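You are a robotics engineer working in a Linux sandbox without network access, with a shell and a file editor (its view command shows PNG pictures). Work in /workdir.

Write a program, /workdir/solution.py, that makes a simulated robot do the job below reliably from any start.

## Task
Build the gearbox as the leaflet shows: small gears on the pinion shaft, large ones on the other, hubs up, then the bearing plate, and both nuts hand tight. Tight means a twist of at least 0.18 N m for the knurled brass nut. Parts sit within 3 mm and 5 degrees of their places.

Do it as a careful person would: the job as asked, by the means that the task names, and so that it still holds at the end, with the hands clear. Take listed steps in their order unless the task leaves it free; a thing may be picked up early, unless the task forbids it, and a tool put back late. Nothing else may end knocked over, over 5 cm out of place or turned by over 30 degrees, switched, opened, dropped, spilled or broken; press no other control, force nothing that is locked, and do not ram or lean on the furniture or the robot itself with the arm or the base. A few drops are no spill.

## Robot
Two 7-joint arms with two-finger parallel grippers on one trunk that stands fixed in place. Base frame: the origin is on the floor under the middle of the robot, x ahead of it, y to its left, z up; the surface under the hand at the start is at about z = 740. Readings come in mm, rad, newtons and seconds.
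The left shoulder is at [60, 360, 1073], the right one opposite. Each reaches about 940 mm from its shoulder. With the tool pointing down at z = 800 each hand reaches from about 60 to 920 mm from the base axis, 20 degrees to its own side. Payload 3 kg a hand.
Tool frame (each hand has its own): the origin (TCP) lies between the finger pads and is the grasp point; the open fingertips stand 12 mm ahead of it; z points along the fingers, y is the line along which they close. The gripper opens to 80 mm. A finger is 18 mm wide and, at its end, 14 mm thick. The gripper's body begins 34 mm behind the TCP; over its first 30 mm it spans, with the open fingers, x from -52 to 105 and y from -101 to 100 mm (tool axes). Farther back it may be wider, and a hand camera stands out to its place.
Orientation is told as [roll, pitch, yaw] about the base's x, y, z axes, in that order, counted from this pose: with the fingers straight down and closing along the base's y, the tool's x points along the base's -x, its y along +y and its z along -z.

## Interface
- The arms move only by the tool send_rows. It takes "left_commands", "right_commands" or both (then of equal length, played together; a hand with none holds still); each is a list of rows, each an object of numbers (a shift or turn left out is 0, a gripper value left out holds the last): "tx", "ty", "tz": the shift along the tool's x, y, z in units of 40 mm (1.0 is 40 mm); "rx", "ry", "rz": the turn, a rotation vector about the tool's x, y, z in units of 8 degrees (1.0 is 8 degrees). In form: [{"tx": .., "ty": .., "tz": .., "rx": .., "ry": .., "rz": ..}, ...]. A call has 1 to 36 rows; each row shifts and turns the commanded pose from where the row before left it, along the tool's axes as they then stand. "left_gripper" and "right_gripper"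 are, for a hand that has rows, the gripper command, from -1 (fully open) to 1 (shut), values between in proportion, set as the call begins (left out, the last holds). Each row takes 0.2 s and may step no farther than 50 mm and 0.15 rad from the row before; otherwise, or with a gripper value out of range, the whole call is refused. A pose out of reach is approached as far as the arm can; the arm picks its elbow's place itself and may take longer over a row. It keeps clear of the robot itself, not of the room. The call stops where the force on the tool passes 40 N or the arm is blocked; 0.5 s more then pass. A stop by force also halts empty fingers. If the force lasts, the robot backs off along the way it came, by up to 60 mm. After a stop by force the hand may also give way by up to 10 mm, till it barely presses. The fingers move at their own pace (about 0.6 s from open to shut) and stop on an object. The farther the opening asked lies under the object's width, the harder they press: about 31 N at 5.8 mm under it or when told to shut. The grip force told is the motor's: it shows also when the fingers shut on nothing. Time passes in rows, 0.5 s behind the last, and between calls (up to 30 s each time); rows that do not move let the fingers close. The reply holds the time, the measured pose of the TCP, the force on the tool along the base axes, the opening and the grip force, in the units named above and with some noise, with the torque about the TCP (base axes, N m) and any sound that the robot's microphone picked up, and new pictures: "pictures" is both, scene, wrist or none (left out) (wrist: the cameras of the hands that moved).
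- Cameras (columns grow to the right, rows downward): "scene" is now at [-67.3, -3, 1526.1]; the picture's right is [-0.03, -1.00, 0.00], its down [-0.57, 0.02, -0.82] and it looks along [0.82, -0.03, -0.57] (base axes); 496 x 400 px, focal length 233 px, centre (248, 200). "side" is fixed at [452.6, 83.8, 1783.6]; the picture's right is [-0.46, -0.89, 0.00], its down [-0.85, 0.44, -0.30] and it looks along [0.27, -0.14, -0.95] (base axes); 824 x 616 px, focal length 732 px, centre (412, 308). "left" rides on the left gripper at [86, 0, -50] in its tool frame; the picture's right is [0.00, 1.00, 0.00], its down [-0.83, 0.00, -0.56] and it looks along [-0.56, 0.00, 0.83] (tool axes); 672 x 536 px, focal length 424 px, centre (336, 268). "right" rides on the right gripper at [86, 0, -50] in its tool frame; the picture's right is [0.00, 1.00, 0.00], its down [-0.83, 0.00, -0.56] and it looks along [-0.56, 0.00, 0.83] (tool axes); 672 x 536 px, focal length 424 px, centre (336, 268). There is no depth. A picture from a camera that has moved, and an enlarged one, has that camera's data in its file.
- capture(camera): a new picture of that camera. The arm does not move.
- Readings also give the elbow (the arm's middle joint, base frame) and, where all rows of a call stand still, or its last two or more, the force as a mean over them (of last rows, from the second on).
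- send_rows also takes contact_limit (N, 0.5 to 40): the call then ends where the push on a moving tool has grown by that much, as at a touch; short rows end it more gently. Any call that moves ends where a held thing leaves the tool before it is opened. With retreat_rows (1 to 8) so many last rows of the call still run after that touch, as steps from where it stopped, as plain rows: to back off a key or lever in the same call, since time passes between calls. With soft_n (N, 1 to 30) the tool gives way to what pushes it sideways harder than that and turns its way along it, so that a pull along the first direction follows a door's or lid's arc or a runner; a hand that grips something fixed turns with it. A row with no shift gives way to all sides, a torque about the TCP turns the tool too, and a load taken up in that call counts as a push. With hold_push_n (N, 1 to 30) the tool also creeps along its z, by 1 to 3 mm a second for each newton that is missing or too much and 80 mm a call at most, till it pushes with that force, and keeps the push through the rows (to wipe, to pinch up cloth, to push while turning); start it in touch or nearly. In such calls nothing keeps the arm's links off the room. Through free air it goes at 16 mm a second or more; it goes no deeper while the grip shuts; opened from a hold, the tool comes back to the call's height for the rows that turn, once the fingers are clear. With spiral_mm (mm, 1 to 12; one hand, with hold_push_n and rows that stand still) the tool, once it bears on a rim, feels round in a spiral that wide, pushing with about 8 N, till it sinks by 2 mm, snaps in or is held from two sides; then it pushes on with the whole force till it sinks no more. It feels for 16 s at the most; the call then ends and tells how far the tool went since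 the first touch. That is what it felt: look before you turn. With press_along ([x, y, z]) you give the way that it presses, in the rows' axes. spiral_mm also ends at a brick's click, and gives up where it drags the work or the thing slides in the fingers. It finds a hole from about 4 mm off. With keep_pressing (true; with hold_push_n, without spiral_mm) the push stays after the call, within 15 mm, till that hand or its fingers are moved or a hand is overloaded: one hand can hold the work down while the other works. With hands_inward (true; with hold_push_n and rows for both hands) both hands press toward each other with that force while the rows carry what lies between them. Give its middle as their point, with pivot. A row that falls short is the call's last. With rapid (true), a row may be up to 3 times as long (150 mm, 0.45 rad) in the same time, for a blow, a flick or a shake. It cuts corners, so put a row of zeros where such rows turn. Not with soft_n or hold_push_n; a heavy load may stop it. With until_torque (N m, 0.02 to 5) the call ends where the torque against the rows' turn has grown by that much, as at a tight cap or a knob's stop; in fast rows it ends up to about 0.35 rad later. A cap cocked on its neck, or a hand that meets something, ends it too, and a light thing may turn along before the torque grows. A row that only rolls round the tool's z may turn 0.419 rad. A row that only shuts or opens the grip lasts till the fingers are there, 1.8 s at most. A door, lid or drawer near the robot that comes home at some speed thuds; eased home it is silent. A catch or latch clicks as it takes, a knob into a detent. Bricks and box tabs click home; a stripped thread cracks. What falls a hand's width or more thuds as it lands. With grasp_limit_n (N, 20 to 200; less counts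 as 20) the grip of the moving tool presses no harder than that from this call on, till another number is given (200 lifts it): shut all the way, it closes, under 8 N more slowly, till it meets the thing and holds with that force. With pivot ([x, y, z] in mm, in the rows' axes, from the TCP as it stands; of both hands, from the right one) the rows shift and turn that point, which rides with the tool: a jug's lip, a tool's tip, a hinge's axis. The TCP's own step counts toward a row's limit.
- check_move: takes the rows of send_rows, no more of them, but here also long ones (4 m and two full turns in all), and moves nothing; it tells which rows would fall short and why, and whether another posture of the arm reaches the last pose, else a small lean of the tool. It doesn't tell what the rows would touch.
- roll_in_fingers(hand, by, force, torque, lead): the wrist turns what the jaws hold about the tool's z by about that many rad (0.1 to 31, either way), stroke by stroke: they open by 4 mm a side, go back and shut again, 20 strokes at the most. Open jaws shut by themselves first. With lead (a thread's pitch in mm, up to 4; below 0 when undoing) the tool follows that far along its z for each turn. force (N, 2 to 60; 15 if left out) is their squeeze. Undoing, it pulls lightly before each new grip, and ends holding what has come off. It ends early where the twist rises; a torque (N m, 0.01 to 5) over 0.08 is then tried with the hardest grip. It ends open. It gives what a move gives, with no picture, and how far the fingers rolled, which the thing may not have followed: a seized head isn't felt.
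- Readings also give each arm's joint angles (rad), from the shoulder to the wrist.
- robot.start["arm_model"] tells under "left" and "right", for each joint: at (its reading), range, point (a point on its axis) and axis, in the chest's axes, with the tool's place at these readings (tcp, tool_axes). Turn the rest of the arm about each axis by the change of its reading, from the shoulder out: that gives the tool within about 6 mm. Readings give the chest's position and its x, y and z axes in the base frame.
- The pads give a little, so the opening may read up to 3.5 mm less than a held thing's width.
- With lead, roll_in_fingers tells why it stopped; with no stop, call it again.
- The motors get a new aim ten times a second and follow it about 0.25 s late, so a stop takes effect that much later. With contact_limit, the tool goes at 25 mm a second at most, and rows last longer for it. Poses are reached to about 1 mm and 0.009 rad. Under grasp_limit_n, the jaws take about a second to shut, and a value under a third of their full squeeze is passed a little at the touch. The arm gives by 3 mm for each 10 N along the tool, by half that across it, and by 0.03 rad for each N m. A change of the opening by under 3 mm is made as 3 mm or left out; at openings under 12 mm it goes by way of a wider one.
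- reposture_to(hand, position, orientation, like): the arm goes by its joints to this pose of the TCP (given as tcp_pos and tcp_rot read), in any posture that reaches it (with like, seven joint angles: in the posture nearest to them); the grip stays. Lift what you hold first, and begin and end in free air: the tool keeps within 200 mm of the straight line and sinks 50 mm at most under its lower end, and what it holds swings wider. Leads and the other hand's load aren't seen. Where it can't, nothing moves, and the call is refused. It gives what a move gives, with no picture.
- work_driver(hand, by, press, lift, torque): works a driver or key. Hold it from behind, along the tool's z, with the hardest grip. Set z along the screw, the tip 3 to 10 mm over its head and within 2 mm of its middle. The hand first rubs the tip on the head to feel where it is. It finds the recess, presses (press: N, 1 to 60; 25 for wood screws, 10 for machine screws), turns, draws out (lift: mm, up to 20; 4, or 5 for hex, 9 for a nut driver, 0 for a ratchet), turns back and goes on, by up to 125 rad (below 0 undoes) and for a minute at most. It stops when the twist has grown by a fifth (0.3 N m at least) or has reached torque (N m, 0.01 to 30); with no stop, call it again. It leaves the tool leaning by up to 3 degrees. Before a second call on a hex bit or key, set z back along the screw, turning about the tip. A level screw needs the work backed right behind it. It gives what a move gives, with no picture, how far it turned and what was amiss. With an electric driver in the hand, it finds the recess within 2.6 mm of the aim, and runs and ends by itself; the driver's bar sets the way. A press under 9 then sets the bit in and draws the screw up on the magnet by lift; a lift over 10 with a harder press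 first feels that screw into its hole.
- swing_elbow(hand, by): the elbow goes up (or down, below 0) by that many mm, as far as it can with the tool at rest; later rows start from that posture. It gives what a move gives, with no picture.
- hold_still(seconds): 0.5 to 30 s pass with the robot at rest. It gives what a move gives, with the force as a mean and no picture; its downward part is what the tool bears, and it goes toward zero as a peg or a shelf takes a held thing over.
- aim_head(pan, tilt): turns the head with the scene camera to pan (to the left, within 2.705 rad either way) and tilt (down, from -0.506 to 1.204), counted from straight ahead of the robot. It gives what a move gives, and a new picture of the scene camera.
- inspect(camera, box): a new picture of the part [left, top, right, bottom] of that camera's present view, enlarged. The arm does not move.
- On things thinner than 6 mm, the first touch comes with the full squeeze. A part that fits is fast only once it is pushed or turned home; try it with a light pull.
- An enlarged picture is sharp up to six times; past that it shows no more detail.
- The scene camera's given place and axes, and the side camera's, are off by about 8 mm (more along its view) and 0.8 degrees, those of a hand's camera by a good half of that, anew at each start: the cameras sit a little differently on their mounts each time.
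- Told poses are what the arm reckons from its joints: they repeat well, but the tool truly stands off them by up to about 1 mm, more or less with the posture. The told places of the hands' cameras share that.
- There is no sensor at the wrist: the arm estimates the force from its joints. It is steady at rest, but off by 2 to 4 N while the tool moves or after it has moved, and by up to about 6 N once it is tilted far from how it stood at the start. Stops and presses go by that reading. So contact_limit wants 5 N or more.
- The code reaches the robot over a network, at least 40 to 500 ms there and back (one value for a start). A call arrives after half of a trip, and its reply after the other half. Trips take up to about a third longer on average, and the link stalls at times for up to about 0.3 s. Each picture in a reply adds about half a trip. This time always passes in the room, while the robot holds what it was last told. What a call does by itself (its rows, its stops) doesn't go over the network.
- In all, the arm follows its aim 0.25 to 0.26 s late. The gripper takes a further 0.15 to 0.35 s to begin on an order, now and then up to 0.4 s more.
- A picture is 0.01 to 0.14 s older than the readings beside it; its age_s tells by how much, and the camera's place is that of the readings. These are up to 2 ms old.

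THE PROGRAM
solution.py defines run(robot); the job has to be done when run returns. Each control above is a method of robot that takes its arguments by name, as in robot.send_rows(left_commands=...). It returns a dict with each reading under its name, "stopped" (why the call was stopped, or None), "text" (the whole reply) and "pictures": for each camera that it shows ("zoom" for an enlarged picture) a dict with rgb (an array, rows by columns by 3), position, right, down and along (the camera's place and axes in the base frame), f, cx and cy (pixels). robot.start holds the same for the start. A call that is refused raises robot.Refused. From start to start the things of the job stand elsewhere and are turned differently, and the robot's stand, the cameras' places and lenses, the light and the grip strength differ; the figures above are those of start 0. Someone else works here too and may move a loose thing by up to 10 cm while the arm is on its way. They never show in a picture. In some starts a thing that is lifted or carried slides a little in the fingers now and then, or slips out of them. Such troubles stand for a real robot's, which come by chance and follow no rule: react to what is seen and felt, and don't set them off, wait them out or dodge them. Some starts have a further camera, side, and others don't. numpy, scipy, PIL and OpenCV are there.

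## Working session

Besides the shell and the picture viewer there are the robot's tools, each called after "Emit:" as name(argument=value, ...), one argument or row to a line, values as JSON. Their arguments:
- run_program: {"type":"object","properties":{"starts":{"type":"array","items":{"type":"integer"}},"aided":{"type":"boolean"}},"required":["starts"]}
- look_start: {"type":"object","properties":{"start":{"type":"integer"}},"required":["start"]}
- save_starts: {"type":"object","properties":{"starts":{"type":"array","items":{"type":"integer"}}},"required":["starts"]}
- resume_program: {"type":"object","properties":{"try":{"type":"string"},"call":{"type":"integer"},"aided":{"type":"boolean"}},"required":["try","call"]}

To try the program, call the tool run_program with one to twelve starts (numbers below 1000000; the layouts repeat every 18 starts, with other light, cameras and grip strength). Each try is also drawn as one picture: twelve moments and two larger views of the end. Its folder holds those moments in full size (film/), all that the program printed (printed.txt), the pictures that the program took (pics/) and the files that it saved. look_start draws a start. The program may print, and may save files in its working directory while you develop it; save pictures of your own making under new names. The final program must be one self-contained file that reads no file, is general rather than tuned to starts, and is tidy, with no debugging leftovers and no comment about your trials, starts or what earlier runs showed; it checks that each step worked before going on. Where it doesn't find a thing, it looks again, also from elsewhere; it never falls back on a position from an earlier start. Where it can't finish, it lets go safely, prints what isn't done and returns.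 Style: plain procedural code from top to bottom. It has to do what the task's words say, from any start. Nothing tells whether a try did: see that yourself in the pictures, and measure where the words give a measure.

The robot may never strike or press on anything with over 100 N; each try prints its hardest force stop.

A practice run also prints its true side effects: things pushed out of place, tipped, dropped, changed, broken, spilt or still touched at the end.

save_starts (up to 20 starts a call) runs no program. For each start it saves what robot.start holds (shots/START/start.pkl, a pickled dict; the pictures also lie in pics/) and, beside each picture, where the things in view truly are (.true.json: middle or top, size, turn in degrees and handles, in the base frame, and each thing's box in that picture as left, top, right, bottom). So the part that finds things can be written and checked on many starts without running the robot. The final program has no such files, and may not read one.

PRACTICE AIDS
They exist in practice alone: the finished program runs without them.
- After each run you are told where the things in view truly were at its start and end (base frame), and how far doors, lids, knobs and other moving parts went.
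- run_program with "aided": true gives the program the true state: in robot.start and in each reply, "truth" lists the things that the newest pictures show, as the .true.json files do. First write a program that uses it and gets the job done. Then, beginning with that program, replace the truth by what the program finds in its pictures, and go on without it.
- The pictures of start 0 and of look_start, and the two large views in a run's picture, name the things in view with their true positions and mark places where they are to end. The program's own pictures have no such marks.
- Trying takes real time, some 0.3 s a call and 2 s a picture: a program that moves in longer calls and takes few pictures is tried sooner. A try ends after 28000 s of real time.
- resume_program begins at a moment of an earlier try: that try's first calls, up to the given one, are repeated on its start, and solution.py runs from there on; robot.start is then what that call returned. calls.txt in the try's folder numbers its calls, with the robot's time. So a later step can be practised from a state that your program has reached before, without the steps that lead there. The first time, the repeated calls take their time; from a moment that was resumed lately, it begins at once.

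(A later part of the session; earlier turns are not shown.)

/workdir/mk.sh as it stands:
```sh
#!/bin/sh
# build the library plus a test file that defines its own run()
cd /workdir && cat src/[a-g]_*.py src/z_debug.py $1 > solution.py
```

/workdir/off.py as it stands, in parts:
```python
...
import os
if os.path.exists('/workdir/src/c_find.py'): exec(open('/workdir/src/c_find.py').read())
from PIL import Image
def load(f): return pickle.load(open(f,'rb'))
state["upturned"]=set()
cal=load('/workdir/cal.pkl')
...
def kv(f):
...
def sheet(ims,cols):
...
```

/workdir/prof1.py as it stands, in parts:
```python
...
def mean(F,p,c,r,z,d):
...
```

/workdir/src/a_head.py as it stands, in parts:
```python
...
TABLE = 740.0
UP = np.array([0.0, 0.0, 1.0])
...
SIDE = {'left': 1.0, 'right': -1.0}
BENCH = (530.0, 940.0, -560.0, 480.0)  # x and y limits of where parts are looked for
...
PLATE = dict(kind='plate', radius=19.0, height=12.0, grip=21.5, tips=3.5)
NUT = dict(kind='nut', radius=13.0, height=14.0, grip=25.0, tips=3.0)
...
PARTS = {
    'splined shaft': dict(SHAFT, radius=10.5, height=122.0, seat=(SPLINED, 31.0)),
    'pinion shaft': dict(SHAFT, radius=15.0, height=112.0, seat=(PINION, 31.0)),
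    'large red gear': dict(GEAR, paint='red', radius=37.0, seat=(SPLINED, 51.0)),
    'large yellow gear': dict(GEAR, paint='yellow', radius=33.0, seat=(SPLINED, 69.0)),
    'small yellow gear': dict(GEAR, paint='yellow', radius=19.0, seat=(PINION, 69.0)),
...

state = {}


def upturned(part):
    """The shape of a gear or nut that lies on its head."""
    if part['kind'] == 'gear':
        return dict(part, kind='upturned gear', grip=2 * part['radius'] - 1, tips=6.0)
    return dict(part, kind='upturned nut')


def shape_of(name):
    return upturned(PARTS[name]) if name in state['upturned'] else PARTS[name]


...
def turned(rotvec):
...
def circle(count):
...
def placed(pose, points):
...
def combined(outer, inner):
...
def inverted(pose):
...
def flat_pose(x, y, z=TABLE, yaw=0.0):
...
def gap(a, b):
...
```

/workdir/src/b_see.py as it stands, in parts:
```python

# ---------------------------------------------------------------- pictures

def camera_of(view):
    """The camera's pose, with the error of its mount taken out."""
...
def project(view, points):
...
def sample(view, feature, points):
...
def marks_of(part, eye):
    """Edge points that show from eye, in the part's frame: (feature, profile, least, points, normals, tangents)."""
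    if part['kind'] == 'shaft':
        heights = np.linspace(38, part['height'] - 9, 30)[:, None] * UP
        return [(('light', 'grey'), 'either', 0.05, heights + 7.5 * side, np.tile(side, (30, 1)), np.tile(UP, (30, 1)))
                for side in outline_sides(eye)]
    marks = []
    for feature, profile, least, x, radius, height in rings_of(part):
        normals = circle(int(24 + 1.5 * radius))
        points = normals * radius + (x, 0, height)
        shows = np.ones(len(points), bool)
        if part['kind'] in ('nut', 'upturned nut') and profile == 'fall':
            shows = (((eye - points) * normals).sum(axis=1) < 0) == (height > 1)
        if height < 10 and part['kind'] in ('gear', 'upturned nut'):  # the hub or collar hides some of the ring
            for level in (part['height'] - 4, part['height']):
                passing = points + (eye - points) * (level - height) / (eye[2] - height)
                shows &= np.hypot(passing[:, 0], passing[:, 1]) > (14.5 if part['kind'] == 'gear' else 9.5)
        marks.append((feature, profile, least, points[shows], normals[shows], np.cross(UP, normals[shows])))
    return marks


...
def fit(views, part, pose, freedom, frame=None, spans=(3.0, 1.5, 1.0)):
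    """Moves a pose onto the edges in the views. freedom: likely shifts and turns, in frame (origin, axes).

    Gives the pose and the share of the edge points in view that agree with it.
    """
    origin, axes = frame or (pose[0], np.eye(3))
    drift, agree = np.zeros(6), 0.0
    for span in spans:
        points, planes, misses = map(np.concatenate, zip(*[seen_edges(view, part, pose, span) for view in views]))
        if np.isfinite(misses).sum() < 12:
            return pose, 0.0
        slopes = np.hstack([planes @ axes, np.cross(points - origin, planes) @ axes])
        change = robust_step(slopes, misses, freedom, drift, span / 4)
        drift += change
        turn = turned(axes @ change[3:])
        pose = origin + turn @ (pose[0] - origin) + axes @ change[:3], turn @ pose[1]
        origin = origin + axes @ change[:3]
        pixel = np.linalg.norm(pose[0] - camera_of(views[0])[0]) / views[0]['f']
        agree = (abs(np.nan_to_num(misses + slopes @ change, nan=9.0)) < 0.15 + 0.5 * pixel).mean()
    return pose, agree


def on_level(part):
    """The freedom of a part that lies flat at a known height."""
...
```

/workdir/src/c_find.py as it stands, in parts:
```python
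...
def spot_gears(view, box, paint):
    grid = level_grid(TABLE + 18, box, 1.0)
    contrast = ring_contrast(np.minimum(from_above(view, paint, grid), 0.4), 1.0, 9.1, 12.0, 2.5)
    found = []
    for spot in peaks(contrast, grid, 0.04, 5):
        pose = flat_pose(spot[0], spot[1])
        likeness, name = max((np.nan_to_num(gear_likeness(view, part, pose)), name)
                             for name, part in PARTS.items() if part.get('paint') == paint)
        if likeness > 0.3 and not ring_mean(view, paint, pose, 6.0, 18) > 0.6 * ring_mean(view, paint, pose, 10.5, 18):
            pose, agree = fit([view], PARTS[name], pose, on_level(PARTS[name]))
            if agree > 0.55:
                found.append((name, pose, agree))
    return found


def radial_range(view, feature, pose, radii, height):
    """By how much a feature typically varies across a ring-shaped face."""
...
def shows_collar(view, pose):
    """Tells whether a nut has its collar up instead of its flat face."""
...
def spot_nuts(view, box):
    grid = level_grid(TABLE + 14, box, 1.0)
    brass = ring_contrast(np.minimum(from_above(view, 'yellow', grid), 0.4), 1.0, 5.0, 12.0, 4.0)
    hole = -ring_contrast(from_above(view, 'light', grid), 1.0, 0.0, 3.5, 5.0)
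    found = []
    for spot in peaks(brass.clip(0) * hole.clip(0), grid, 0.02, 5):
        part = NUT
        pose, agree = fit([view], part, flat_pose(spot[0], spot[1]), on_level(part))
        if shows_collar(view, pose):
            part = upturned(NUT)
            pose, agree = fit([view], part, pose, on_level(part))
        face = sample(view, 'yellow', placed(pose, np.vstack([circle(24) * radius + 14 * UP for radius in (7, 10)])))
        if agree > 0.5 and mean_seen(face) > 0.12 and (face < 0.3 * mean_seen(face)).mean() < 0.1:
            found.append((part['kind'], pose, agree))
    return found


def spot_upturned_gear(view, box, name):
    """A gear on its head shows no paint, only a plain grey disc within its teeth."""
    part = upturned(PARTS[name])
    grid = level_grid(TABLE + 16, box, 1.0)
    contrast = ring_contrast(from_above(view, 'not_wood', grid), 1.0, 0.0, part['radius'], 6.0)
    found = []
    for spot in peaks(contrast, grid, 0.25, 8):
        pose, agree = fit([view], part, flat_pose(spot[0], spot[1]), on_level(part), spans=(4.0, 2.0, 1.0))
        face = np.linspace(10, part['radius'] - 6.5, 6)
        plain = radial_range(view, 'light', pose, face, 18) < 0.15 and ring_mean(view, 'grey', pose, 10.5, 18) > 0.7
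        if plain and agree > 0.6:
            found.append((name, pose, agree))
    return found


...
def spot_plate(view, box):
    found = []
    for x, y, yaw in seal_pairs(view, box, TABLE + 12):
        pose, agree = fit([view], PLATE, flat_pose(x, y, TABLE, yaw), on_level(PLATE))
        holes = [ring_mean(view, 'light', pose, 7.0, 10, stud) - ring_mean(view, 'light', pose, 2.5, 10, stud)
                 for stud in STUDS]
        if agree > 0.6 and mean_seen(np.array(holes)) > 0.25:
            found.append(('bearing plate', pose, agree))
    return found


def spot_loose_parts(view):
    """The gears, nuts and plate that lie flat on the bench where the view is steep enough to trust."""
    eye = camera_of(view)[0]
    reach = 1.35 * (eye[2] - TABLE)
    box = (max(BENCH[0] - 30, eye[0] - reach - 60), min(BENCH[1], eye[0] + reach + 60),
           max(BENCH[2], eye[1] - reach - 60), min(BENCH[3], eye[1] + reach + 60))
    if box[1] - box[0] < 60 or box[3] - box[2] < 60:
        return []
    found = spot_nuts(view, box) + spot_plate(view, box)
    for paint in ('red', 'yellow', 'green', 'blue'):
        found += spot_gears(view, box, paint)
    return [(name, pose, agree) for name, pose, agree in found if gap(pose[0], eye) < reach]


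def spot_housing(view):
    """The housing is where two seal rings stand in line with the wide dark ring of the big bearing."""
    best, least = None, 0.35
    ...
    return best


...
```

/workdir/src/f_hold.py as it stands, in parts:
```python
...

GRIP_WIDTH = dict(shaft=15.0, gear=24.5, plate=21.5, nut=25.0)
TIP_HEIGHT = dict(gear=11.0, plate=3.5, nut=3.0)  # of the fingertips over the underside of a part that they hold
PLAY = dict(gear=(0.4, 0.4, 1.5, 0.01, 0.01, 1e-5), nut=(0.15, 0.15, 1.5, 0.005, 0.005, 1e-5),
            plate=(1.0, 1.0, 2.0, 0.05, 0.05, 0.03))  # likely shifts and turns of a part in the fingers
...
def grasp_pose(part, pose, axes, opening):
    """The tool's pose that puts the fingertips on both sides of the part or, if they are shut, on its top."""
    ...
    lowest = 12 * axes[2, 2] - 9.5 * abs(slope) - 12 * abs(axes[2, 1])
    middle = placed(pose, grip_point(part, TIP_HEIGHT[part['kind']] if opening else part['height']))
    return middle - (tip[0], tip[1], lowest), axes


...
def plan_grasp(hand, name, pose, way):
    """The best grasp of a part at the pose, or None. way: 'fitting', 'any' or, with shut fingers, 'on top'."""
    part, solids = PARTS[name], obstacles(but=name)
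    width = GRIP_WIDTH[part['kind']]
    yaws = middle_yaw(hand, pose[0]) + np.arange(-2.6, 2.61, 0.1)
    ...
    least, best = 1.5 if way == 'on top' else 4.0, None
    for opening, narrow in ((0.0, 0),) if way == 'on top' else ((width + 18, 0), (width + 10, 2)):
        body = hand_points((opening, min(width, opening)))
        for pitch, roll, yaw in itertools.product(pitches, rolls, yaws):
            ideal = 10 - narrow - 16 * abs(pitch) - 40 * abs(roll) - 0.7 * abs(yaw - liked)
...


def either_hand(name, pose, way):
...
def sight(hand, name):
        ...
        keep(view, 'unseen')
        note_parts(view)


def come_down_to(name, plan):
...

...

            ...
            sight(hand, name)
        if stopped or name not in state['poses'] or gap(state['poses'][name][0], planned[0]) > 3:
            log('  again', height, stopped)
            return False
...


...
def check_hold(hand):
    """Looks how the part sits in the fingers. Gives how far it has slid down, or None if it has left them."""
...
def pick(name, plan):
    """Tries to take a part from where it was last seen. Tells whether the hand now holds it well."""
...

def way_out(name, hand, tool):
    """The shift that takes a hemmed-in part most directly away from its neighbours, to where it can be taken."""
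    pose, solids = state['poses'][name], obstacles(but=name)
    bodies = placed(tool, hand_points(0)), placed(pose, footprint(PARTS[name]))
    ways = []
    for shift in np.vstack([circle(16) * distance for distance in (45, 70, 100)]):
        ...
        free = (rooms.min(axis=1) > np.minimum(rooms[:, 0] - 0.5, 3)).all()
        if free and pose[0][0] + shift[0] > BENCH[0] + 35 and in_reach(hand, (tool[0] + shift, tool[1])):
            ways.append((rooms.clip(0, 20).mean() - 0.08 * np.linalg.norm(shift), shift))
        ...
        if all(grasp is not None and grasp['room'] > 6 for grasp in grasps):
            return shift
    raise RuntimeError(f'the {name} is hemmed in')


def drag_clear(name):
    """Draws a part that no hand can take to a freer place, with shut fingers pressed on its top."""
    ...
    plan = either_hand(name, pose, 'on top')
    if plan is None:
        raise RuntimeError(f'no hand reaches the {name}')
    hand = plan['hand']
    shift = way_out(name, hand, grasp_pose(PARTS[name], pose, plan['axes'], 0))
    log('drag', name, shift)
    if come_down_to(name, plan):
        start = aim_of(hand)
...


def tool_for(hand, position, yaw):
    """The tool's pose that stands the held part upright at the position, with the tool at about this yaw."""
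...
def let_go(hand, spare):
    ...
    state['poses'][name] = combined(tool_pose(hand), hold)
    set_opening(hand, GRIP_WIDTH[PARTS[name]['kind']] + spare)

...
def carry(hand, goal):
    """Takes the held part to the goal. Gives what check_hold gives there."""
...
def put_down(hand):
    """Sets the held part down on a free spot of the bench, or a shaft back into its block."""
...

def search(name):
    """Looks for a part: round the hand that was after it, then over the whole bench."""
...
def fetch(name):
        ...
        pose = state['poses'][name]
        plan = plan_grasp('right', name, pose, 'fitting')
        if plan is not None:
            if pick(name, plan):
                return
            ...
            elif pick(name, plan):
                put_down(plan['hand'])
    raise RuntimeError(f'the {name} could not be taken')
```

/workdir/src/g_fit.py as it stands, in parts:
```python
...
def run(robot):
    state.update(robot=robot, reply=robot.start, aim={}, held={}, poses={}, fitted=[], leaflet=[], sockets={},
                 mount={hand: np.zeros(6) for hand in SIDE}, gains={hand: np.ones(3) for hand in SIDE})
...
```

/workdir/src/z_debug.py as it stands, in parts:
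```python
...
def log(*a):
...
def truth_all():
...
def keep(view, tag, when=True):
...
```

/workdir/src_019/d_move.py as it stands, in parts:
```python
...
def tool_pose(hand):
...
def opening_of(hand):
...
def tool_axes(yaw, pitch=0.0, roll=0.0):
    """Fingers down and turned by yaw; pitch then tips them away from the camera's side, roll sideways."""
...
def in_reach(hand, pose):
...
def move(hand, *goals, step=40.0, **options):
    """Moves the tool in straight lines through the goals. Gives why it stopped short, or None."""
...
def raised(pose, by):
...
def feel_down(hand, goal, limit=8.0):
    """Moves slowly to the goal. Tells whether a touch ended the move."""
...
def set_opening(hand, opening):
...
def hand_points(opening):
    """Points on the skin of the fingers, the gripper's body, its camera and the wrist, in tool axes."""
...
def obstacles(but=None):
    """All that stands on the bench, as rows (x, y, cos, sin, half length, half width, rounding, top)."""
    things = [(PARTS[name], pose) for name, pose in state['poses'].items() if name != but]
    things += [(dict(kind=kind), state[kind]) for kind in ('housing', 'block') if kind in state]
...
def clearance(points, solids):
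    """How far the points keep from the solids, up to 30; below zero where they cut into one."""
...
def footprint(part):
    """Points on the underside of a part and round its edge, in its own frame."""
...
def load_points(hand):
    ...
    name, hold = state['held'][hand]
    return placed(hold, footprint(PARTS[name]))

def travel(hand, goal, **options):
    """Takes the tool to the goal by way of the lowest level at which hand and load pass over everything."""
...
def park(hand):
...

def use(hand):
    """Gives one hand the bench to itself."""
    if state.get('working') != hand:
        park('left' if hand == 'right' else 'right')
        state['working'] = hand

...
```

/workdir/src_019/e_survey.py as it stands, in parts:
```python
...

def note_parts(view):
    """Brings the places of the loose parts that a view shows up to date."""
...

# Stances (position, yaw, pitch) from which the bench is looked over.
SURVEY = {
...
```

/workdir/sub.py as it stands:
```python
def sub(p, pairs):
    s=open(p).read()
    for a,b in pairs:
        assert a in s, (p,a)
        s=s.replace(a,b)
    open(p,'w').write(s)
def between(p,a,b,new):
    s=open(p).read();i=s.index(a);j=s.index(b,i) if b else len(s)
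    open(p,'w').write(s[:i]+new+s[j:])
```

```bash
cd /workdir && python - <<'EOF'
from sub import *
sub('src/a_head.py',[("""        return dict(part, kind='upturned gear', grip=2 * part['radius'] - 1, tips=6.0)
    return dict(part, kind='upturned nut')""","""        return dict(part, kind='upturned gear', grip=2 * part['radius'] - 1, tips=6.0, blur=0.5)
    return dict(part, kind='upturned nut', blur=0.6)"""),
('''    """The shape of a gear or nut that lies on its head."""''','''    """The shape of a gear or nut that lies on its head. blur: by how much its edges may stray."""''')])
sub('src/b_see.py',[("< 0.15 + 0.5 * pixel).mean()","< part.get('blur', 0.15) + pixel / 2).mean()")])
sub('src/c_find.py',[("""        part = NUT
        pose, agree = fit([view], part, flat_pose(spot[0], spot[1]), on_level(part))
        if shows_collar(view, pose):
            part = upturned(NUT)
""","""        part, radii = NUT, (7, 10)
        pose, agree = fit([view], part, flat_pose(spot[0], spot[1]), on_level(part))
        if shows_collar(view, pose):
            part, radii = upturned(NUT), (6, 8)
"""),("for radius in (7, 10)])))","for radius in radii])))"),
("found.append((part['kind'], pose, agree))","found.append(('nut', part, pose, agree))"),
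("""            if agree > 0.55:
                found.append((name, pose, agree))""","""            if agree > 0.55:
                found.append((name, PARTS[name], pose, agree))"""),
("""        if plain and agree > 0.6:
            found.append((name, pose, agree))""","""        if plain and agree > 0.65 and clearance(placed(pose, circle(8) * part['radius'] / 2), obstacles()) > -3:
            found.append((name, part, pose, agree))"""),
("found.append(('bearing plate', pose, agree))","found.append(('bearing plate', PLATE, pose, agree))")])
between('src/c_find.py','def spot_loose_parts','def spot_housing','''def spot_loose_parts(view, sought=None):
    """The gears, nuts and plate that lie flat on the bench where the view is steep and whole enough to trust.

    Gives (name, shape, pose) for each, the surest first. The sought gear is also looked for on its head.
    """
    eye = camera_of(view)[0]
    reach = 1.35 * (eye[2] - TABLE)
    box = (max(BENCH[0] - 30, eye[0] - reach - 60), min(BENCH[1], eye[0] + reach + 60),
           max(BENCH[2], eye[1] - reach - 60), min(BENCH[3], eye[1] + reach + 60))
    if box[1] - box[0] < 60 or box[3] - box[2] < 60:
        return []
    found = spot_nuts(view, box) + spot_plate(view, box)
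    for paint in ('red', 'yellow', 'green', 'blue'):
        found += spot_gears(view, box, paint)
    if sought is not None and PARTS[sought]['kind'] == 'gear' and all(name != sought for name, *_ in found):
        found += [(name, part, pose, 0.0) for name, part, pose, _ in spot_upturned_gear(view, box, sought)]
    sure = []
    for name, part, pose, _ in sorted(found, key=lambda spotted: -spotted[3]):
        whole = np.isfinite(sample(view, 'light', placed(pose, circle(16) * 13 + part['height'] * UP))).all()
        if whole and gap(pose[0], eye) < reach and all(gap(pose[0], other[0]) > 20 for _, _, other in sure):
            sure.append((name, part, pose))
    return sure


''')
between('src/e_survey.py','def note_parts','# Stances','''def loose_parts():
    return [name for name in PARTS if name not in state['fitted'] and all(name != n for n, _ in state['held'].values())]


def forget_round(point, distance):
    """Forgets where the loose parts near a point lie, so that they are looked for anew."""
    for name in loose_parts():
        if name in state['poses'] and PARTS[name]['kind'] != 'shaft' and gap(state['poses'][name][0], point) < distance:
            del state['poses'][name]


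def note_parts(view, sought=None):
    """Brings the places of the loose parts that a view shows up to date."""
    poses, free = state['poses'], loose_parts()
    for name, shape, pose in spot_loose_parts(view, sought):
        if name == 'nut':
            nuts = [nut for nut in free if PARTS[nut]['kind'] == 'nut']
            name = min(nuts, key=lambda nut: gap(poses[nut][0], pose[0]) if nut in poses else 15, default=None)
        if name in free:
            forget_round(pose[0], 20)
            poses[name], state['shapes'][name] = pose, shape
            free.remove(name)


''')
between('src/a_head.py','\n\ndef shape_of','\n\n# ------------------','')
sub('src/a_head.py',[("state = {}\n","state = {}  # what is known of the robot and the bench\n")])
sub('src/d_move.py',[("things = [(PARTS[name], pose) for name","things = [(state['shapes'][name], pose) for name"),
("return placed(hold, footprint(PARTS[name]))","return placed(hold, footprint(state['shapes'][name]))")])
p='src/f_hold.py';s=open(p).read()
s=s.replace("""GRIP_WIDTH = dict(shaft=15.0, gear=24.5, plate=21.5, nut=25.0)
TIP_HEIGHT = dict(gear=11.0, plate=3.5, nut=3.0)  # of the fingertips over the underside of a part that they hold
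""","")
s=s.replace("GRIP_WIDTH[PARTS[name]['kind']]","state['shapes'][name]['grip']").replace("GRIP_WIDTH[part['kind']]","part['grip']").replace("TIP_HEIGHT[part['kind']]","part['tips']")
s=s.replace("PARTS[name]['kind']","@@K").replace("PARTS[name]","state['shapes'][name]").replace("@@K","PARTS[name]['kind']")
open(p,'w').write(s)
sub('src/f_hold.py',[
("""    width = part['grip']
    yaws""","""    yaws"""),
("""    for opening, narrow in ((0.0, 0),) if way == 'on top' else ((width + 18, 0), (width + 10, 2)):
        body = hand_points((opening, min(width, opening)))
""","""    for opening, narrow in ((0.0, 0),) if way == 'on top' else ((part['grip'] + 18, 0), (part['grip'] + 10, 2)):
        opening = min(opening, 80.0)
        body = hand_points((opening, min(part['grip'], opening)))
"""),
("""    if agree > 0.55:
        state['poses'][name] = pose
    else:
        keep(view, 'unseen')
        note_parts(view)
""","""    if agree > 0.55 and (PARTS[name]['kind'] != 'nut' or shows_collar(view, pose) == (part['kind'] != 'nut')):
        state['poses'][name] = pose
    else:
        keep(view, 'unseen')
        note_parts(view, name)
"""),
("""        if stopped or name not in state['poses'] or gap(state['poses'][name][0], planned[0]) > 3:
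""","""        as_planned = name in state['poses'] and gap(state['poses'][name][0], planned[0]) < 3
        if stopped or not as_planned or state['shapes'][name]['kind'] != part['kind']:
"""),
("""    if part['kind'] == 'shaft':
        log('  hold'""","""    if part['kind'] not in PLAY:
        log('  hold'"""),
("    set_opening(hand, state['shapes'][name]['grip'] + spare)","    set_opening(hand, min(state['shapes'][name]['grip'] + spare, 80.0))"),
("        note_parts(view)\n        if PARTS[name]['kind'] == 'shaft' and side","        note_parts(view, name)\n        if PARTS[name]['kind'] == 'shaft' and side"),
("""            return shift
    raise RuntimeError(f'the {name} is hemmed in')
""","""            return shift
    return None
"""),
("""    if plan is None:
        raise RuntimeError(f'no hand reaches the {name}')
    hand = plan['hand']
    shift = way_out(name, hand, grasp_pose(state['shapes'][name], pose, plan['axes'], 0))
    log('drag', name, shift)
""","""    shift = plan and way_out(name, plan)
    log('drag', name, shift)
    if shift is None:
        forget_round(pose[0], 80)
        return
    hand = plan['hand']
"""),
("""def way_out(name, hand, tool):""","""def way_out(name, plan):"""),
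("""    pose, solids = state['poses'][name], obstacles(but=name)
    bodies = placed(tool, hand_points(0)), placed(pose, footprint(state['shapes'][name]))
""","""    part, pose, solids = state['shapes'][name], state['poses'][name], obstacles(but=name)
    tool = grasp_pose(part, pose, plan['axes'], 0)
    bodies = placed(tool, hand_points(0)), placed(pose, footprint(part))
"""),
("in_reach(hand, (tool[0] + shift, tool[1]))","in_reach(plan['hand'], (tool[0] + shift, tool[1]))"),
("""def search(name):""",'''def turn_over(giver):
    """Passes an upturned part to the other hand, which takes it from the opposite side and so has it upright."""
    taker, name = other_hand(giver), state['held'][giver][0]
    part, middle = PARTS[name], np.array([560.0, 0.0, 960.0])
    opening, base = part['grip'] + 20, flat_pose(0, 0, -part['height'] / 2)
    upright = {giver: tool_for(giver, base[0], np.pi / 4), taker: grasp_pose(part, base, tool_axes(np.pi / 4), opening)}
    meeting = {hand: (middle, turned((-SIDE[hand] * np.pi / 2, 0, 0))) for hand in SIDE}  # the tools face each other

    def level(hand, back):
        return combined(meeting[hand], raised(upright[hand], back))

    def waiting(hand):
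        return middle + (0, 220 * SIDE[hand], 40), tool_axes(np.pi / 4)

    log('turn over', name, giver)
    if carry(giver, waiting(giver)) is None:
        return
    travel(taker, waiting(taker), opening=opening)
    stopped = move(giver, level(giver, 100), level(giver, 0))
    if check_hold(giver) is not None and not stopped and not move(taker, level(taker, 120), level(taker, 30)):
        feel_down(taker, level(taker, 0), 7.0)
        log('  meeting', [(tool_pose(hand)[0], state['reply'][hand + '_ft_force']) for hand in SIDE], state['reply']['stopped'])
        if abs(set_opening(taker, 0) - part['grip']) < 2.5:
            let_go(giver, 20.0)
            del state['poses'][name]
            state['held'][taker] = name, combined(inverted(upright[taker]), base)
            state['shapes'][name] = part
        else:
            set_opening(taker, opening)
        log('  passed', [(opening_of(hand), state['reply'][hand + '_ft_force']) for hand in SIDE])
    for hand in sorted(SIDE, key=lambda hand: hand in state['held']):
        move(hand, level(hand, 100), waiting(hand))
    for hand in list(state['held']):
        park(other_hand(hand))
        state['working'] = hand


def search(name):'''),
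("""        plan = plan_grasp('right', name, pose, 'fitting')
        if plan is not None:
            if pick""","""        upright = state['shapes'][name]['kind'] == PARTS[name]['kind']
        plan = plan_grasp('right', name, pose, 'fitting') if upright else None
        if plan is not None:
            if pick"""),
("""                put_down(plan['hand'])
""","""                if not upright:
                    turn_over(plan['hand'])
                for hand in list(state['held']):
                    put_down(hand)
"""),
])
sub('src/d_move.py',[('''def use(hand):
    """Gives one hand the bench to itself."""
    if state.get('working') != hand:
        park('left' if hand == 'right' else 'right')
''','''def other_hand(hand):
    return 'left' if hand == 'right' else 'right'


def use(hand):
    """Gives one hand the bench to itself."""
    if state.get('working') != hand:
        park(other_hand(hand))
''')])
sub('src/g_fit.py',[("GRIP_WIDTH[part['kind']]","part['grip']"),
("aim={}, held={}, poses={}, fitted=[], leaflet=[], sockets={},","aim={}, held={}, poses={}, shapes=dict(PARTS), fitted=[],\n                 leaflet=[], sockets={},")])
sub('x0.py',[("poses={}, fitted","poses={}, shapes=dict(PARTS), fitted")])
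EOF
grep -n "GRIP_WIDTH\|TIP_HEIGHT\|shape_of" src/*.py; sed -n 1,75p src/a_head.py | tail -30; grep -n "LOST\|search" runs/017_start12/log.txt | head -3 | cut -c1-200; sed -n 143,150p runs/017_start12/calls.txt; grep -n "" runs/015_start11/log.txt | sed -n '/#31[0-9]/p;/#32[0-9]/p' | cut -c1-200
```

```text
    'first nut': dict(NUT, seat=(STUDS[0], 134.0)),
    'second nut': dict(NUT, seat=(STUDS[1], 134.0)),
}

state = {}  # what is known of the robot and the bench


def upturned(part):
    """The shape of a gear or nut that lies on its head. blur: by how much its edges may stray."""
    if part['kind'] == 'gear':
        return dict(part, kind='upturned gear', grip=2 * part['radius'] - 1, tips=6.0, blur=0.5)
    return dict(part, kind='upturned nut', blur=0.6)


# ---------------------------------------------------------------- geometry

def turned(rotvec):
    return Rotation.from_rotvec(rotvec).as_matrix()


def rotvec_of(axes):
    return Rotation.from_matrix(axes).as_rotvec()


def unit(v):
    return v / np.linalg.norm(v, axis=-1, keepdims=True)


def circle(count):
    angles = np.arange(count) * 2 * np.pi / count
46:298 #147 LOST large green gear [760.4 -94.1 929.1] ((large green ma (670.0 -195.0 749.0) 180) (small green ma (645.0 173.0 749.0) 0))
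47:301 #149 search large green gear right ((760.4 -94.1 950) 1.57 -0.300) False
48:305 #151 search large green gear right ((760.4 -94.1 950) 0.800 -0.300) False
143 292.2 s send_rows
144 293.3 s send_rows
145 296.5 s send_rows
146 297.6 s send_rows
147 298.1 s capture
148 299.9 s send_rows
149 301.0 s send_rows
150 304.1 s send_rows
124:737 #311   sight second nut [640.4 129.3 740.0] 0.755
125:741 #313   sight second nut [640.5 129.4 740.0] 0.887
126:748 #317   hold second nut [-0.412 0.229 14.86] [-0.001 0.001 -1.000] was [-0.406 -0.027 14.40] [0.000 0.003 -1.000] 0.878 24.7 (TRUE (([-0.046 0.486 7.40] 0)))
127:749 #318    STOP send_rows stopped in row 4 (right hand): the held thing left the tool; the commanded pose is now the measured one ((480.0 399.2 1000.3) (640.3 128.5 879.4))
128:750 #320 LOST second nut [640.4 128.8 879.9] ((knurled brass  (760.0 -148.0 881.0) 0) (knurled brass  (626.0 79.0 747.0) 180))
129:753 #322 search second nut right ((640.4 128.8 950) 0.288 -0.300) True
130:753 #322 come down right second nut [625.6 79.6 755.0] (0.546 [0.000 -0.000 0.000]) room 11.15 43.0
131:757 #324   sight second nut [623.4 77.7 740.0] 0.577
132:761 #326   sight second nut [622.1 76.4 740.0] 0.377
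133:761 #326   again 22 False
134:765 #329 search second nut right ((622.8 77.9 950) 0.546 -0.300) True
135:765 #329 come down right second nut [625.6 79.3 755.0] (0.546 [0.000 -0.000 0.000]) room 11.31 43.0
```

```bash
cd /workdir && python - <<'EOF'
from sub import *
sub('src/f_hold.py',[("""    for hand in sorted(SIDE, key=lambda hand: hand in state['held']):
        move(hand, level(hand, 100), waiting(hand))
    for hand in list(state['held']):
        park(other_hand(hand))
        state['working'] = hand
""","""    state['working'] = holder = taker if taker in state['held'] else giver
    for hand in (other_hand(holder), holder):
        move(hand, level(hand, 100), waiting(hand))
    park(other_hand(holder))
"""),("opening, base = part['grip'] + 20,","opening, base = min(part['grip'] + 20, 80.0),")])
EOF
cat > x2.py <<'EOF'

# test: each gear and nut is first laid on its head
_fit_part = fit_part
_done = set()
def fit_part(name):
    orig = PARTS[name]
    if orig['kind'] in ('gear', 'nut') and name not in _done:
        _done.add(name)
        for _ in range(6):
            if name not in state['poses']: search(name)
            plan = either_hand(name, state['poses'][name], 'any')
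            if plan is None: drag_clear(name)
            elif pick(name, plan): break
        PARTS[name] = upturned(orig)
        turn_over(plan['hand'])
        PARTS[name] = orig
        for hand in list(state['held']): put_down(hand)
        state['poses'].pop(name, None)
        state['shapes'][name] = orig
        log('UPSET', name, [t for t in truth_all() if t[2] > 5])
    return _fit_part(name)
EOF
sh mk.sh x2.py
```

```text
(no output)
```

Emit:
run_program(
  starts=[19,3,8],
  aided=true,
)

```text
start 19: the program ran to its end; ended at 2101 s after 861 calls; force stops 1, the hardest at 40 N; side effects: none; picture: runs/022_start19/film.png
truly, at the start (base frame, mm): pinion shaft middle [887.0, -235.0, 804.0], turned -87.0 degrees; splined shaft middle [890.0, -305.0, 809.0], turned -87.0 degrees; large red marked gear middle [609.0, -213.0, 749.0], turned -58.0 degrees; large yellow marked gear middle [698.0, 169.0, 749.0], turned -106.0 degrees; small yellow marked gear middle [629.0, -318.0, 749.0], turned 63.0 degrees; large green marked gear middle [780.0, -245.0, 749.0], turned -171.0 degrees; small green marked gear middle [581.0, 186.0, 749.0], turned 140.0 degrees; large blue marked gear middle [786.0, -346.0, 749.0], turned -142.0 degrees; small blue marked gear middle [714.0, 327.0, 749.0], turned 152.0 degrees; bearing plate middle [644.0, -37.0, 746.0], turned -98.0 degrees; knurled brass nut middle [580.0, -33.0, 747.0], turned 10.0 degrees; knurled brass nut middle [773.0, 150.0, 747.0], turned 13.0 degrees
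truly, at the end (base frame, mm): pinion shaft middle [760.0, -46.0, 827.0], turned -100.0 degrees; splined shaft middle [760.0, -94.0, 832.0], turned -80.0 degrees; large red marked gear middle [760.0, -94.0, 800.0], turned -14.0 degrees; large yellow marked gear middle [760.0, -94.0, 818.0], turned 22.0 degrees; large green marked gear middle [760.0, -94.0, 836.0], turned -90.0 degrees; small green marked gear middle [760.0, -46.0, 836.0], turned -171.0 degrees; large blue marked gear middle [760.0, -94.0, 854.0], turned -95.0 degrees; small blue marked gear middle [760.0, -46.0, 854.0], turned -157.0 degrees; bearing plate middle [760.0, -75.0, 870.0], turned -90.0 degrees; knurled brass nut middle [760.0, -148.0, 881.0], turned 41.0 degrees; knurled brass nut middle [760.0, -2.0, 881.0], turned -44.0 degrees

start 3: the program ran to its end; ended at 794 s after 419 calls; force stops 0; side effects: gb green large on the floor; picture: runs/022_start3/film.png
truly, at the start (base frame, mm): pinion shaft middle [848.0, -287.0, 804.0], turned -105.0 degrees; splined shaft middle [830.0, -354.0, 809.0], turned -105.0 degrees; large red marked gear middle [617.0, -287.0, 749.0], turned -60.0 degrees; large yellow marked gear middle [728.0, 180.0, 749.0], turned -128.0 degrees; small yellow marked gear middle [622.0, -428.0, 749.0], turned 104.0 degrees; large green marked gear middle [728.0, -263.0, 749.0], turned -121.0 degrees; small green marked gear middle [594.0, 200.0, 749.0], turned 121.0 degrees; large blue marked gear middle [698.0, -392.0, 749.0], turned 177.0 degrees; small blue marked gear middle [624.0, 312.0, 749.0], turned 120.0 degrees; bearing plate middle [589.0, -43.0, 746.0], turned -80.0 degrees; knurled brass nut middle [625.0, 102.0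, 747.0], turned -19.0 degrees; knurled brass nut middle [706.0, 267.0, 747.0], turned 18.0 degrees
truly, at the end (base frame, mm): pinion shaft middle [760.0, -46.0, 827.0], turned -102.0 degrees; splined shaft middle [760.0, -94.0, 832.0], turned -104.0 degrees; large red marked gear middle [760.0, -94.0, 800.0], turned -24.0 degrees; large yellow marked gear middle [760.0, -94.0, 818.0], turned -40.0 degrees; small yellow marked gear middle [760.0, -46.0, 818.0], turned 158.0 degrees; large green marked gear middle [442.0, -712.0, 9.0], turned 75.0 degrees; small green marked gear middle [594.0, 200.0, 749.0], turned 121.0 degrees; large blue marked gear middle [698.0, -392.0, 749.0], turned 177.0 degrees; small blue marked gear middle [624.0, 312.0, 749.0], turned 120.0 degrees; bearing plate middle [588.0, -41.0, 746.0], turned -81.0 degrees; knurled brass nut middle [625.0, 102.0, 747.0], turned -19.0 degrees; knurled brass nut middle [706.0, 267.0, 747.0], turned 18.0 degrees; shaft block middle [839.0, -321.0, 752.0], turned -105.0 degrees
Stopped, as the large green gear is not to be found. Not fitted: large green gear, small green gear, large blue gear, small blue gear, bearing plate, first nut, second nut

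start 8: the program ran to its end; ended at 1519 s after 678 calls; force stops 0; side effects: none; picture: runs/022_start8/film.png
truly, at the start (base frame, mm): pinion shaft middle [841.0, -244.0, 804.0], turned -95.0 degrees; splined shaft middle [835.0, -314.0, 809.0], turned -95.0 degrees; large red marked gear middle [622.0, -242.0, 749.0], turned -53.0 degrees; large yellow marked gear middle [706.0, 182.0, 749.0], turned -89.0 degrees; small yellow marked gear middle [623.0, -345.0, 749.0], turned 112.0 degrees; large green marked gear middle [735.0, -238.0, 749.0], turned -161.0 degrees; small green marked gear middle [602.0, 210.0, 749.0], turned 136.0 degrees; large blue marked gear middle [725.0, -377.0, 749.0], turned -157.0 degrees; small blue marked gear middle [716.0, 302.0, 749.0], turned 157.0 degrees; bearing plate middle [573.0, -37.0, 746.0], turned -81.0 degrees; knurled brass nut middle [688.0, 13.0, 747.0], turned 21.0 degrees; knurled brass nut middle [778.0, 220.0, 747.0], turned -13.0 degrees; shaft block middle [838.0, -279.0, 752.0], turned -95.0 degrees
truly, at the end (base frame, mm): 
Stopped, as the first nut could not be taken. Not fitted: first nut, second nut
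```

```bash
cd /workdir && for s in 19 3 8; do echo "=== $s"; grep -E "STOP|LOST|FAILED|again|spiral|drag|width|search|SOUND|UPSET|turn over|meeting|passed" runs/022_start$s/log.txt | grep -v "torque asked" | cut -c1-190 | sed 's/; the commanded pose is now the measured one//; s/send_rows stopped in//' > /tmp/e$s.txt; wc -l /tmp/e$s.txt; done; head -42 /tmp/e3.txt
```

```text
=== 19
104 /tmp/e19.txt
=== 3
63 /tmp/e3.txt
=== 8
80 /tmp/e8.txt
134 #81 turn over large red gear right
150 #88   meeting (([560.4 8.90 960.2] (-2.70 1.40 2.20)) ([559.8 -14.40 959.7] (-0.900 1.50 -1.40))) None
153 #90   passed ((73.3 (-3.20 1.30 1.90)) (44.9 (-0.700 1.10 1.50)))
173 #99 UPSET large red gear ((large red mark (570.0 -190.0 749.0) 180))
176 #101 search large red gear left ((570.0 -189.7 950) 0.787 -0.300) True
193 #110 turn over large red gear right
211 #117   meeting (([559.5 13.70 960.4] (-1.50 2.90 2.30)) ([559.3 -8.90 959.0] (1.40 1.40 -1.40))) None
213 #119   passed ((23.8 (-2.60 1.70 3.20)) (79.9 (-0.500 1.000 0.800)))
282 #153 turn over large yellow gear left
301 #160   meeting (([559.5 14.40 960.3] (-3.80 2.10 0.000)) ([560.2 -9.80 959.8] (-0.300 1.20 0.900))) None
303 #162   passed ((44.6 (-3.60 3.60 2.20)) (65.3 (0.800 1.40 1.80)))
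321 #171 UPSET large yellow gear ()
324 #173 search large yellow gear right ((570.2 -220.4 950) 0.787 -0.300) True
341 #182 turn over large yellow gear left
361 #189   meeting (([559.0 6.60 960.6] (-3.60 2.10 -0.100)) ([559.7 -14.20 960.4] (-0.200 1.40 1.20))) None
364 #191   passed ((79.9 (-2.80 2.50 3.20)) (25.7 (-0.400 0.700 1.20)))
420 #223 turn over small yellow gear right
438 #230   meeting (([560.6 9.50 960.6] (-3.40 3.10 1.90)) ([559.8 -14.50 958.6] (0.400 0.800 1.80))) None
440 #232   passed ((36.6 (-2.20 1.70 2.60)) (44.6 (-0.400 1.000 2.60)))
458 #241 UPSET small yellow gear ((small yellow m (571.0 130.0 749.0) 180))
461 #243 search small yellow gear left ((569.8 130.3 950) 0.789 -0.300) True
474 #251 turn over small yellow gear left
491 #258   meeting (([560.2 8.50 958.7] (-4.00 2.10 -0.200)) ([560.0 -13.60 959.0] (0.200 1.000 1.20))) None
494 #260   passed ((57.4 (-4.50 3.20 2.50)) (23.8 (0.100 1.000 1.80)))
518 #272   again 22 False
557 #297 turn over large green gear right
574 #304   meeting (([560.6 9.00 959.0] (-3.70 1.50 1.30)) ([558.9 -14.00 959.7] (-0.800 1.30 -0.400))) None
577 #306   passed ((59.1 (-3.10 2.50 1.70)) (44.9 (-0.300 0.700 1.70)))
597 #315 UPSET large green gear ((large green ma (568.0 -181.0 749.0) 180))
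600 #317 search large green gear left ((569.4 -179.1 950) 0.785 -0.300) True
613 #325 turn over large green gear left
633 #332   meeting (([559.7 8.30 959.6] (-2.30 2.80 -1.10)) ([559.9 -14.00 958.9] (-0.500 1.80 0.600))) None
635 #334   passed ((79.2 (-2.90 1.90 1.50)) (23.8 (-0.300 1.20 1.30)))
666 #351    STOP  row 12 (right hand): the held thing left the tool ((479.7 399.6 999.8) (713.0 -126.0 930.6))
666 #351    SOUND heard: thud
666 #353 LOST large green gear [713.0 -126.0 930.1] ((large green ma (593.0 -143.0 749.0) 178) (small green ma (594.0 200.0 749.0) 0))
669 #355 search large green gear right ((713.0 -126.0 950) 1.37 -0.300) True
687 #364 turn over large green gear left
706 #371   meeting (([559.2 8.70 959.8] (-2.80 2.50 -1.10)) ([560.1 -14.80 959.9] (-0.500 2.40 1.70))) None
708 #373   passed ((79.2 (-2.20 3.10 0.700)) (23.8 (-0.700 0.800 0.600)))
716 #375    STOP  row 16 (right hand): the held thing left the tool ((560.0 220.5 999.7) (559.7 -221.0 999.7))
716 #375    SOUND heard: thud
```

```bash
cd /workdir && tail -22 /tmp/e3.txt | head -4; echo; grep -vE "meeting|passed|turn over|UPSET" /tmp/e19.txt | cut -c1-150 | grep -v "0.300) True"; echo; grep -vE "meeting|passed|turn over|UPSET" /tmp/e8.txt | cut -c1-150| grep -v "0.300) True"; tail -22 runs/022_start8/log.txt | cut -c1-160
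```

```text
716 #375    SOUND heard: thud
718 #376    SOUND heard: thud, thud
721 #379 LOST large green gear [569.9 -220.1 789.6] ((large green ma (442.0 -712.0 9.00) 0) (small green ma (594.0 200.0 749.0) 0))
724 #381 search large green gear right ((569.9 -220.1 950) 0.785 -0.300) False

177 #99 search large red gear left ((600.5 101.1 950) 0.789 -0.300) False
344 #178   again 22 False
492 #252 search small yellow gear left ((570.8 109.0 950) 0.784 -0.300) False
787 #396 search small green gear left ((570.0 200.9 950) 0.789 -0.300) False
1146 #579 drag bearing plate [-17.22 41.6 0.000]
1165 #586   dragged [-15.46 40.0 -2.00] None
1278 #648   again 70 None
1593 #700 drag second nut [0.000 45.0 0.000]
1615 #707   dragged [0.504 39.7 -16.19] None
1623 #710   again 70 None
1627 #713 search second nut left ((774.3 189.9 950) 0.977 -0.300) False
1632 #715 drag second nut [0.000 45.0 0.000]
1648 #721   dragged [0.514 46.4 -6.35] None
1656 #724   again 70 None
1714 #754   again 70 None
1727 #760   again 22 False
1739 #766   again 70 None
1752 #772   again 22 False
1764 #778   again 70 None
1777 #784   again 22 False
1789 #790   again 70 None
1804 #796   again 22 False
1816 #802   again 70 None
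1822 #807   again 70 None

1353 #607   again 70 None
1368 #613   again 22 False
1382 #619   again 70 None
1396 #625   again 22 False
1411 #631   again 70 None
1426 #637   again 22 False
1440 #643   again 70 None
1455 #649   again 22 False
1468 #655   again 70 None
1483 #661   again 22 False
1498 #668   again 22 False
1512 #674   again 70 None
1514 #676 FAILED the first nut could not be taken ()
1444 #645 come down left first nut [569.4 -219.8 755.0] (-0.035 [0.000 -0.000 0.000]) room 30.0 43.0
1450 #647   sight first nut [569.4 -220.1 740.0] 0.924
1455 #649   sight first nut [569.4 -220.2 740.0] 0.983
1455 #649   again 22 False
1459 #652 search first nut left ((570.5 -219.0 950) -0.033 -0.300) True
1464 #653 come down right first nut [569.6 -220.0 755.0] (0.754 [0.000 -0.000 0.000]) room 30.0 43.0
1468 #655   sight first nut [569.2 -220.1 740.0] 0.283
1468 #655   again 70 None
1473 #657 come down left first nut [569.4 -219.9 755.0] (-0.035 [0.000 -0.000 0.000]) room 30.0 43.0
1479 #659   sight first nut [569.9 -220.1 740.0] 0.924
1483 #661   sight first nut [569.3 -220.4 740.0] 0.983
1483 #661   again 22 False
1488 #664 search first nut left ((569.6 -219.0 950) -0.035 -0.300) True
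1488 #664 come down left first nut [569.8 -220.0 755.0] (-0.035 [0.000 -0.000 0.000]) room 30.0 43.0
1493 #666   sight first nut [569.6 -220.1 740.0] 0.909
1498 #668   sight first nut [569.4 -220.4 740.0] 0.967
1498 #668   again 22 False
1502 #671 search first nut left ((569.9 -217.5 950) -0.033 -0.300) True
1508 #672 come down right first nut [569.6 -219.7 755.0] (0.754 [0.000 -0.000 0.000]) room 30.0 43.0
1512 #674   sight first nut [567.6 -221.6 740.0] 0.642
1512 #674   again 70 None
1514 #676 FAILED the first nut could not be taken ()
```

```bash
cd /workdir && sed -i 's/state\["upturned"\]=set()/state["shapes"]=dict(PARTS)/' off.py && cat > t23.py <<'EOF'
exec(open('/workdir/off.py').read())
def crop(v,c,half=75,sc=2):
    c=project(v,np.array(c,float));M=np.array([[-sc,0,sc*(half+c[0])],[0,-sc,sc*(half+c[1])]],float)
    return cv2.warpAffine(v['rgb'],M,(2*half*sc,2*half*sc),flags=cv2.INTER_CUBIC)
ims=[];part=upturned(NUT)
for f in sorted(glob.glob('runs/022_start8/v06*_unseen.pkl'))[:4]+sorted(glob.glob('runs/022_start19/v07[5-9]*_unseen.pkl'))[:4]:
    v=kv(f);c=[t['centre'] for t in v['truth'] if 'brass' in t['name'] and t['tilt']>90][0]
    p,a=fit([v],part,flat_pose(c[0],c[1]),on_level(part));q,b=fit([v],NUT,p,on_level(part))
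    print(f[-18:],v['hand'],round(a,2),round(b,2),[round(float(radial_range(v,ft,pp,np.linspace(7,11,9),14)),2) for ft in ('light','yellow') for pp in (p,q)]);ims.append(crop(v,placed(p,7*UP)))
sheet(ims,4)
EOF
python t23.py
```

```text
Traceback (most recent call last):
  File "/workdir/t23.py", line 7, in <module>
    v=kv(f);c=[t['centre'] for t in v['truth'] if 'brass' in t['name'] and t['tilt']>90][0]
              ~~~~~~~~~~~~~~~~~~~~~~~~~~~~~~~~~~~~~~~~~~~~~~~~~~~~~~~~~~~~~~~~~~~~~~~~~~^^^
IndexError: list index out of range
```

View /workdir/pics/a.png

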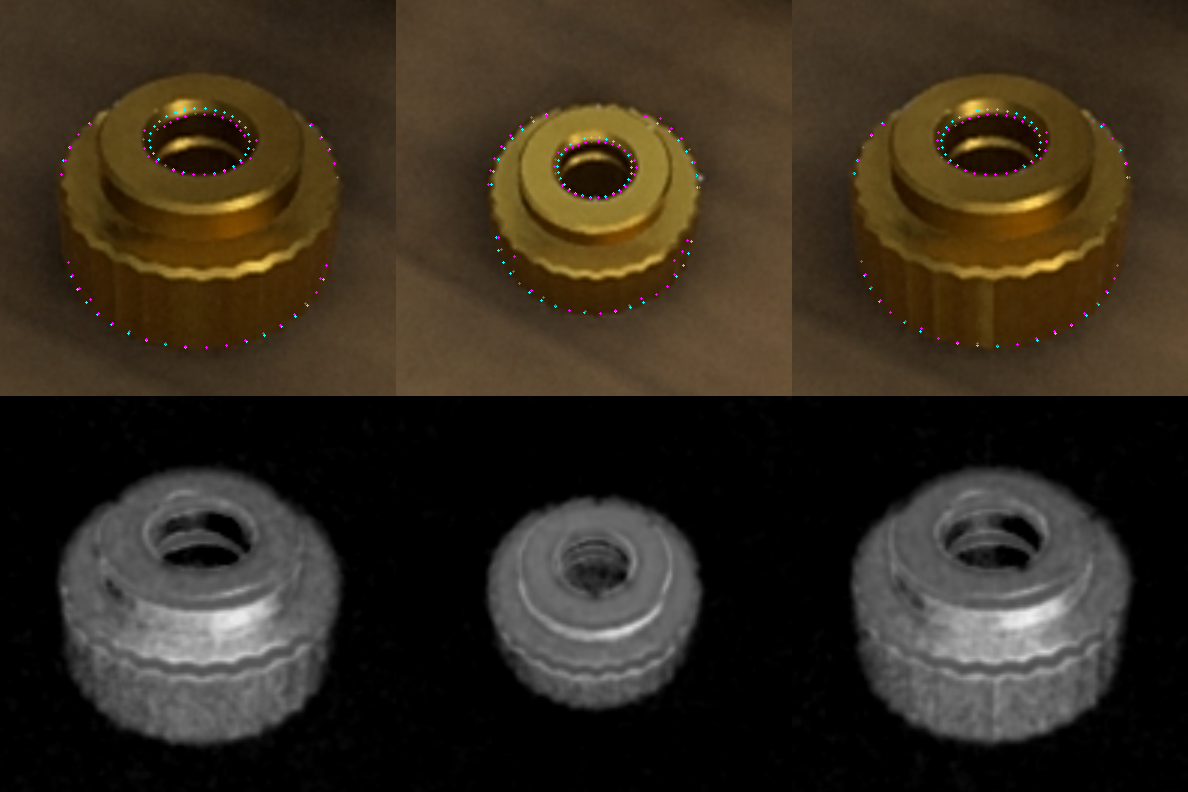

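```bash
cd /workdir && grep -E "UPSET (first|second)" runs/022_start19/log.txt runs/022_start8/log.txt | cut -c1-200; grep -E "sight (first|second)" runs/022_start19/log.txt | tail -22 | cut -c1-100; cat > t23.py <<'EOF'
exec(open('/workdir/off.py').read())
def crop(v,c,half=75,sc=2):
    c=project(v,np.array(c,float));M=np.array([[-sc,0,sc*(half+c[0])],[0,-sc,sc*(half+c[1])]],float)
    return cv2.warpAffine(v['rgb'],M,(2*half*sc,2*half*sc),flags=cv2.INTER_CUBIC)
ims=[];part=upturned(NUT)
for f in sorted(glob.glob('runs/022_start8/v06*_unseen.pkl'))[:4]+sorted(glob.glob('runs/022_start19/v07[5-9]*_unseen.pkl'))[:4]:
    v=kv(f);c=v['tool'][0]
    p,a=fit([v],part,flat_pose(c[0],c[1]),on_level(part));q,b=fit([v],NUT,p,on_level(part))
    print(f[-18:],v['hand'],round(a,2),round(b,2),[round(float(radial_range(v,ft,pp,np.linspace(7,11,9),14)),2) for ft in ('light','yellow') for pp in (p,q)]);ims.append(crop(v,placed(p,7*UP)))
sheet(ims,4)
EOF
python t23.py
```

```text
runs/022_start19/log.txt:1272 #644 UPSET first nut ((knurled brass  (570.0 -220.0 747.0) 180))
runs/022_start19/log.txt:1708 #750 UPSET second nut ()
runs/022_start8/log.txt:1345 #603 UPSET first nut ()
1638 #717   sight second nut [771.3 148.4 740.0] 0.792
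1642 #719   sight second nut [771.1 148.3 740.0] 0.792
1656 #724   sight second nut [772.1 194.0 740.0] 0.000
1660 #727   sight second nut [769.6 162.6 740.0] 0.830
1714 #754   sight second nut [567.9 -222.4 740.0] 0.585
1723 #758   sight second nut [570.7 -219.1 740.0] 0.954
1727 #760   sight second nut [570.6 -219.5 740.0] 1.000
1739 #766   sight second nut [570.3 -220.5 740.0] 0.377
1748 #770   sight second nut [571.0 -219.4 740.0] 0.954
1752 #772   sight second nut [570.6 -219.5 740.0] 1.000
1764 #778   sight second nut [570.1 -220.6 740.0] 0.377
1773 #782   sight second nut [570.6 -219.5 740.0] 0.954
1777 #784   sight second nut [570.9 -219.6 740.0] 1.000
1789 #790   sight second nut [570.4 -220.5 740.0] 0.396
1800 #794   sight second nut [570.9 -219.4 740.0] 0.954
1804 #796   sight second nut [570.6 -219.4 740.0] 1.000
1816 #802   sight second nut [570.4 -220.6 740.0] 0.396
1822 #807   sight second nut [567.9 -222.6 740.0] 0.604
1831 #811   sight second nut [570.8 -219.4 740.0] 0.954
1836 #813   sight second nut [570.4 -219.5 740.0] 0.983
1883 #836   sight second nut [570.0 -220.4 740.0] 0.887
1886 #838   sight second nut [570.2 -220.2 740.0] 0.830
8/v0607_unseen.pkl right 0.96 0.3 [0.41, 0.34, 0.39, 0.32]
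8/v0613_unseen.pkl left 1.0 0.47 [0.19, 0.19, 0.4, 0.41]
8/v0619_unseen.pkl right 0.96 0.66 [0.41, 0.44, 0.41, 0.15]
8/v0625_unseen.pkl left 1.0 0.49 [0.24, 0.25, 0.39, 0.38]
9/v0754_unseen.pkl right 0.97 0.58 [0.25, 0.37, 0.42, 0.18]
9/v0758_unseen.pkl left 0.95 0.66 [0.24, 0.47, 0.36, 0.13]
9/v0760_unseen.pkl left 1.0 0.47 [0.23, 0.23, 0.42, 0.42]
9/v0766_unseen.pkl right 0.92 0.57 [0.23, 0.33, 0.41, 0.18]
```

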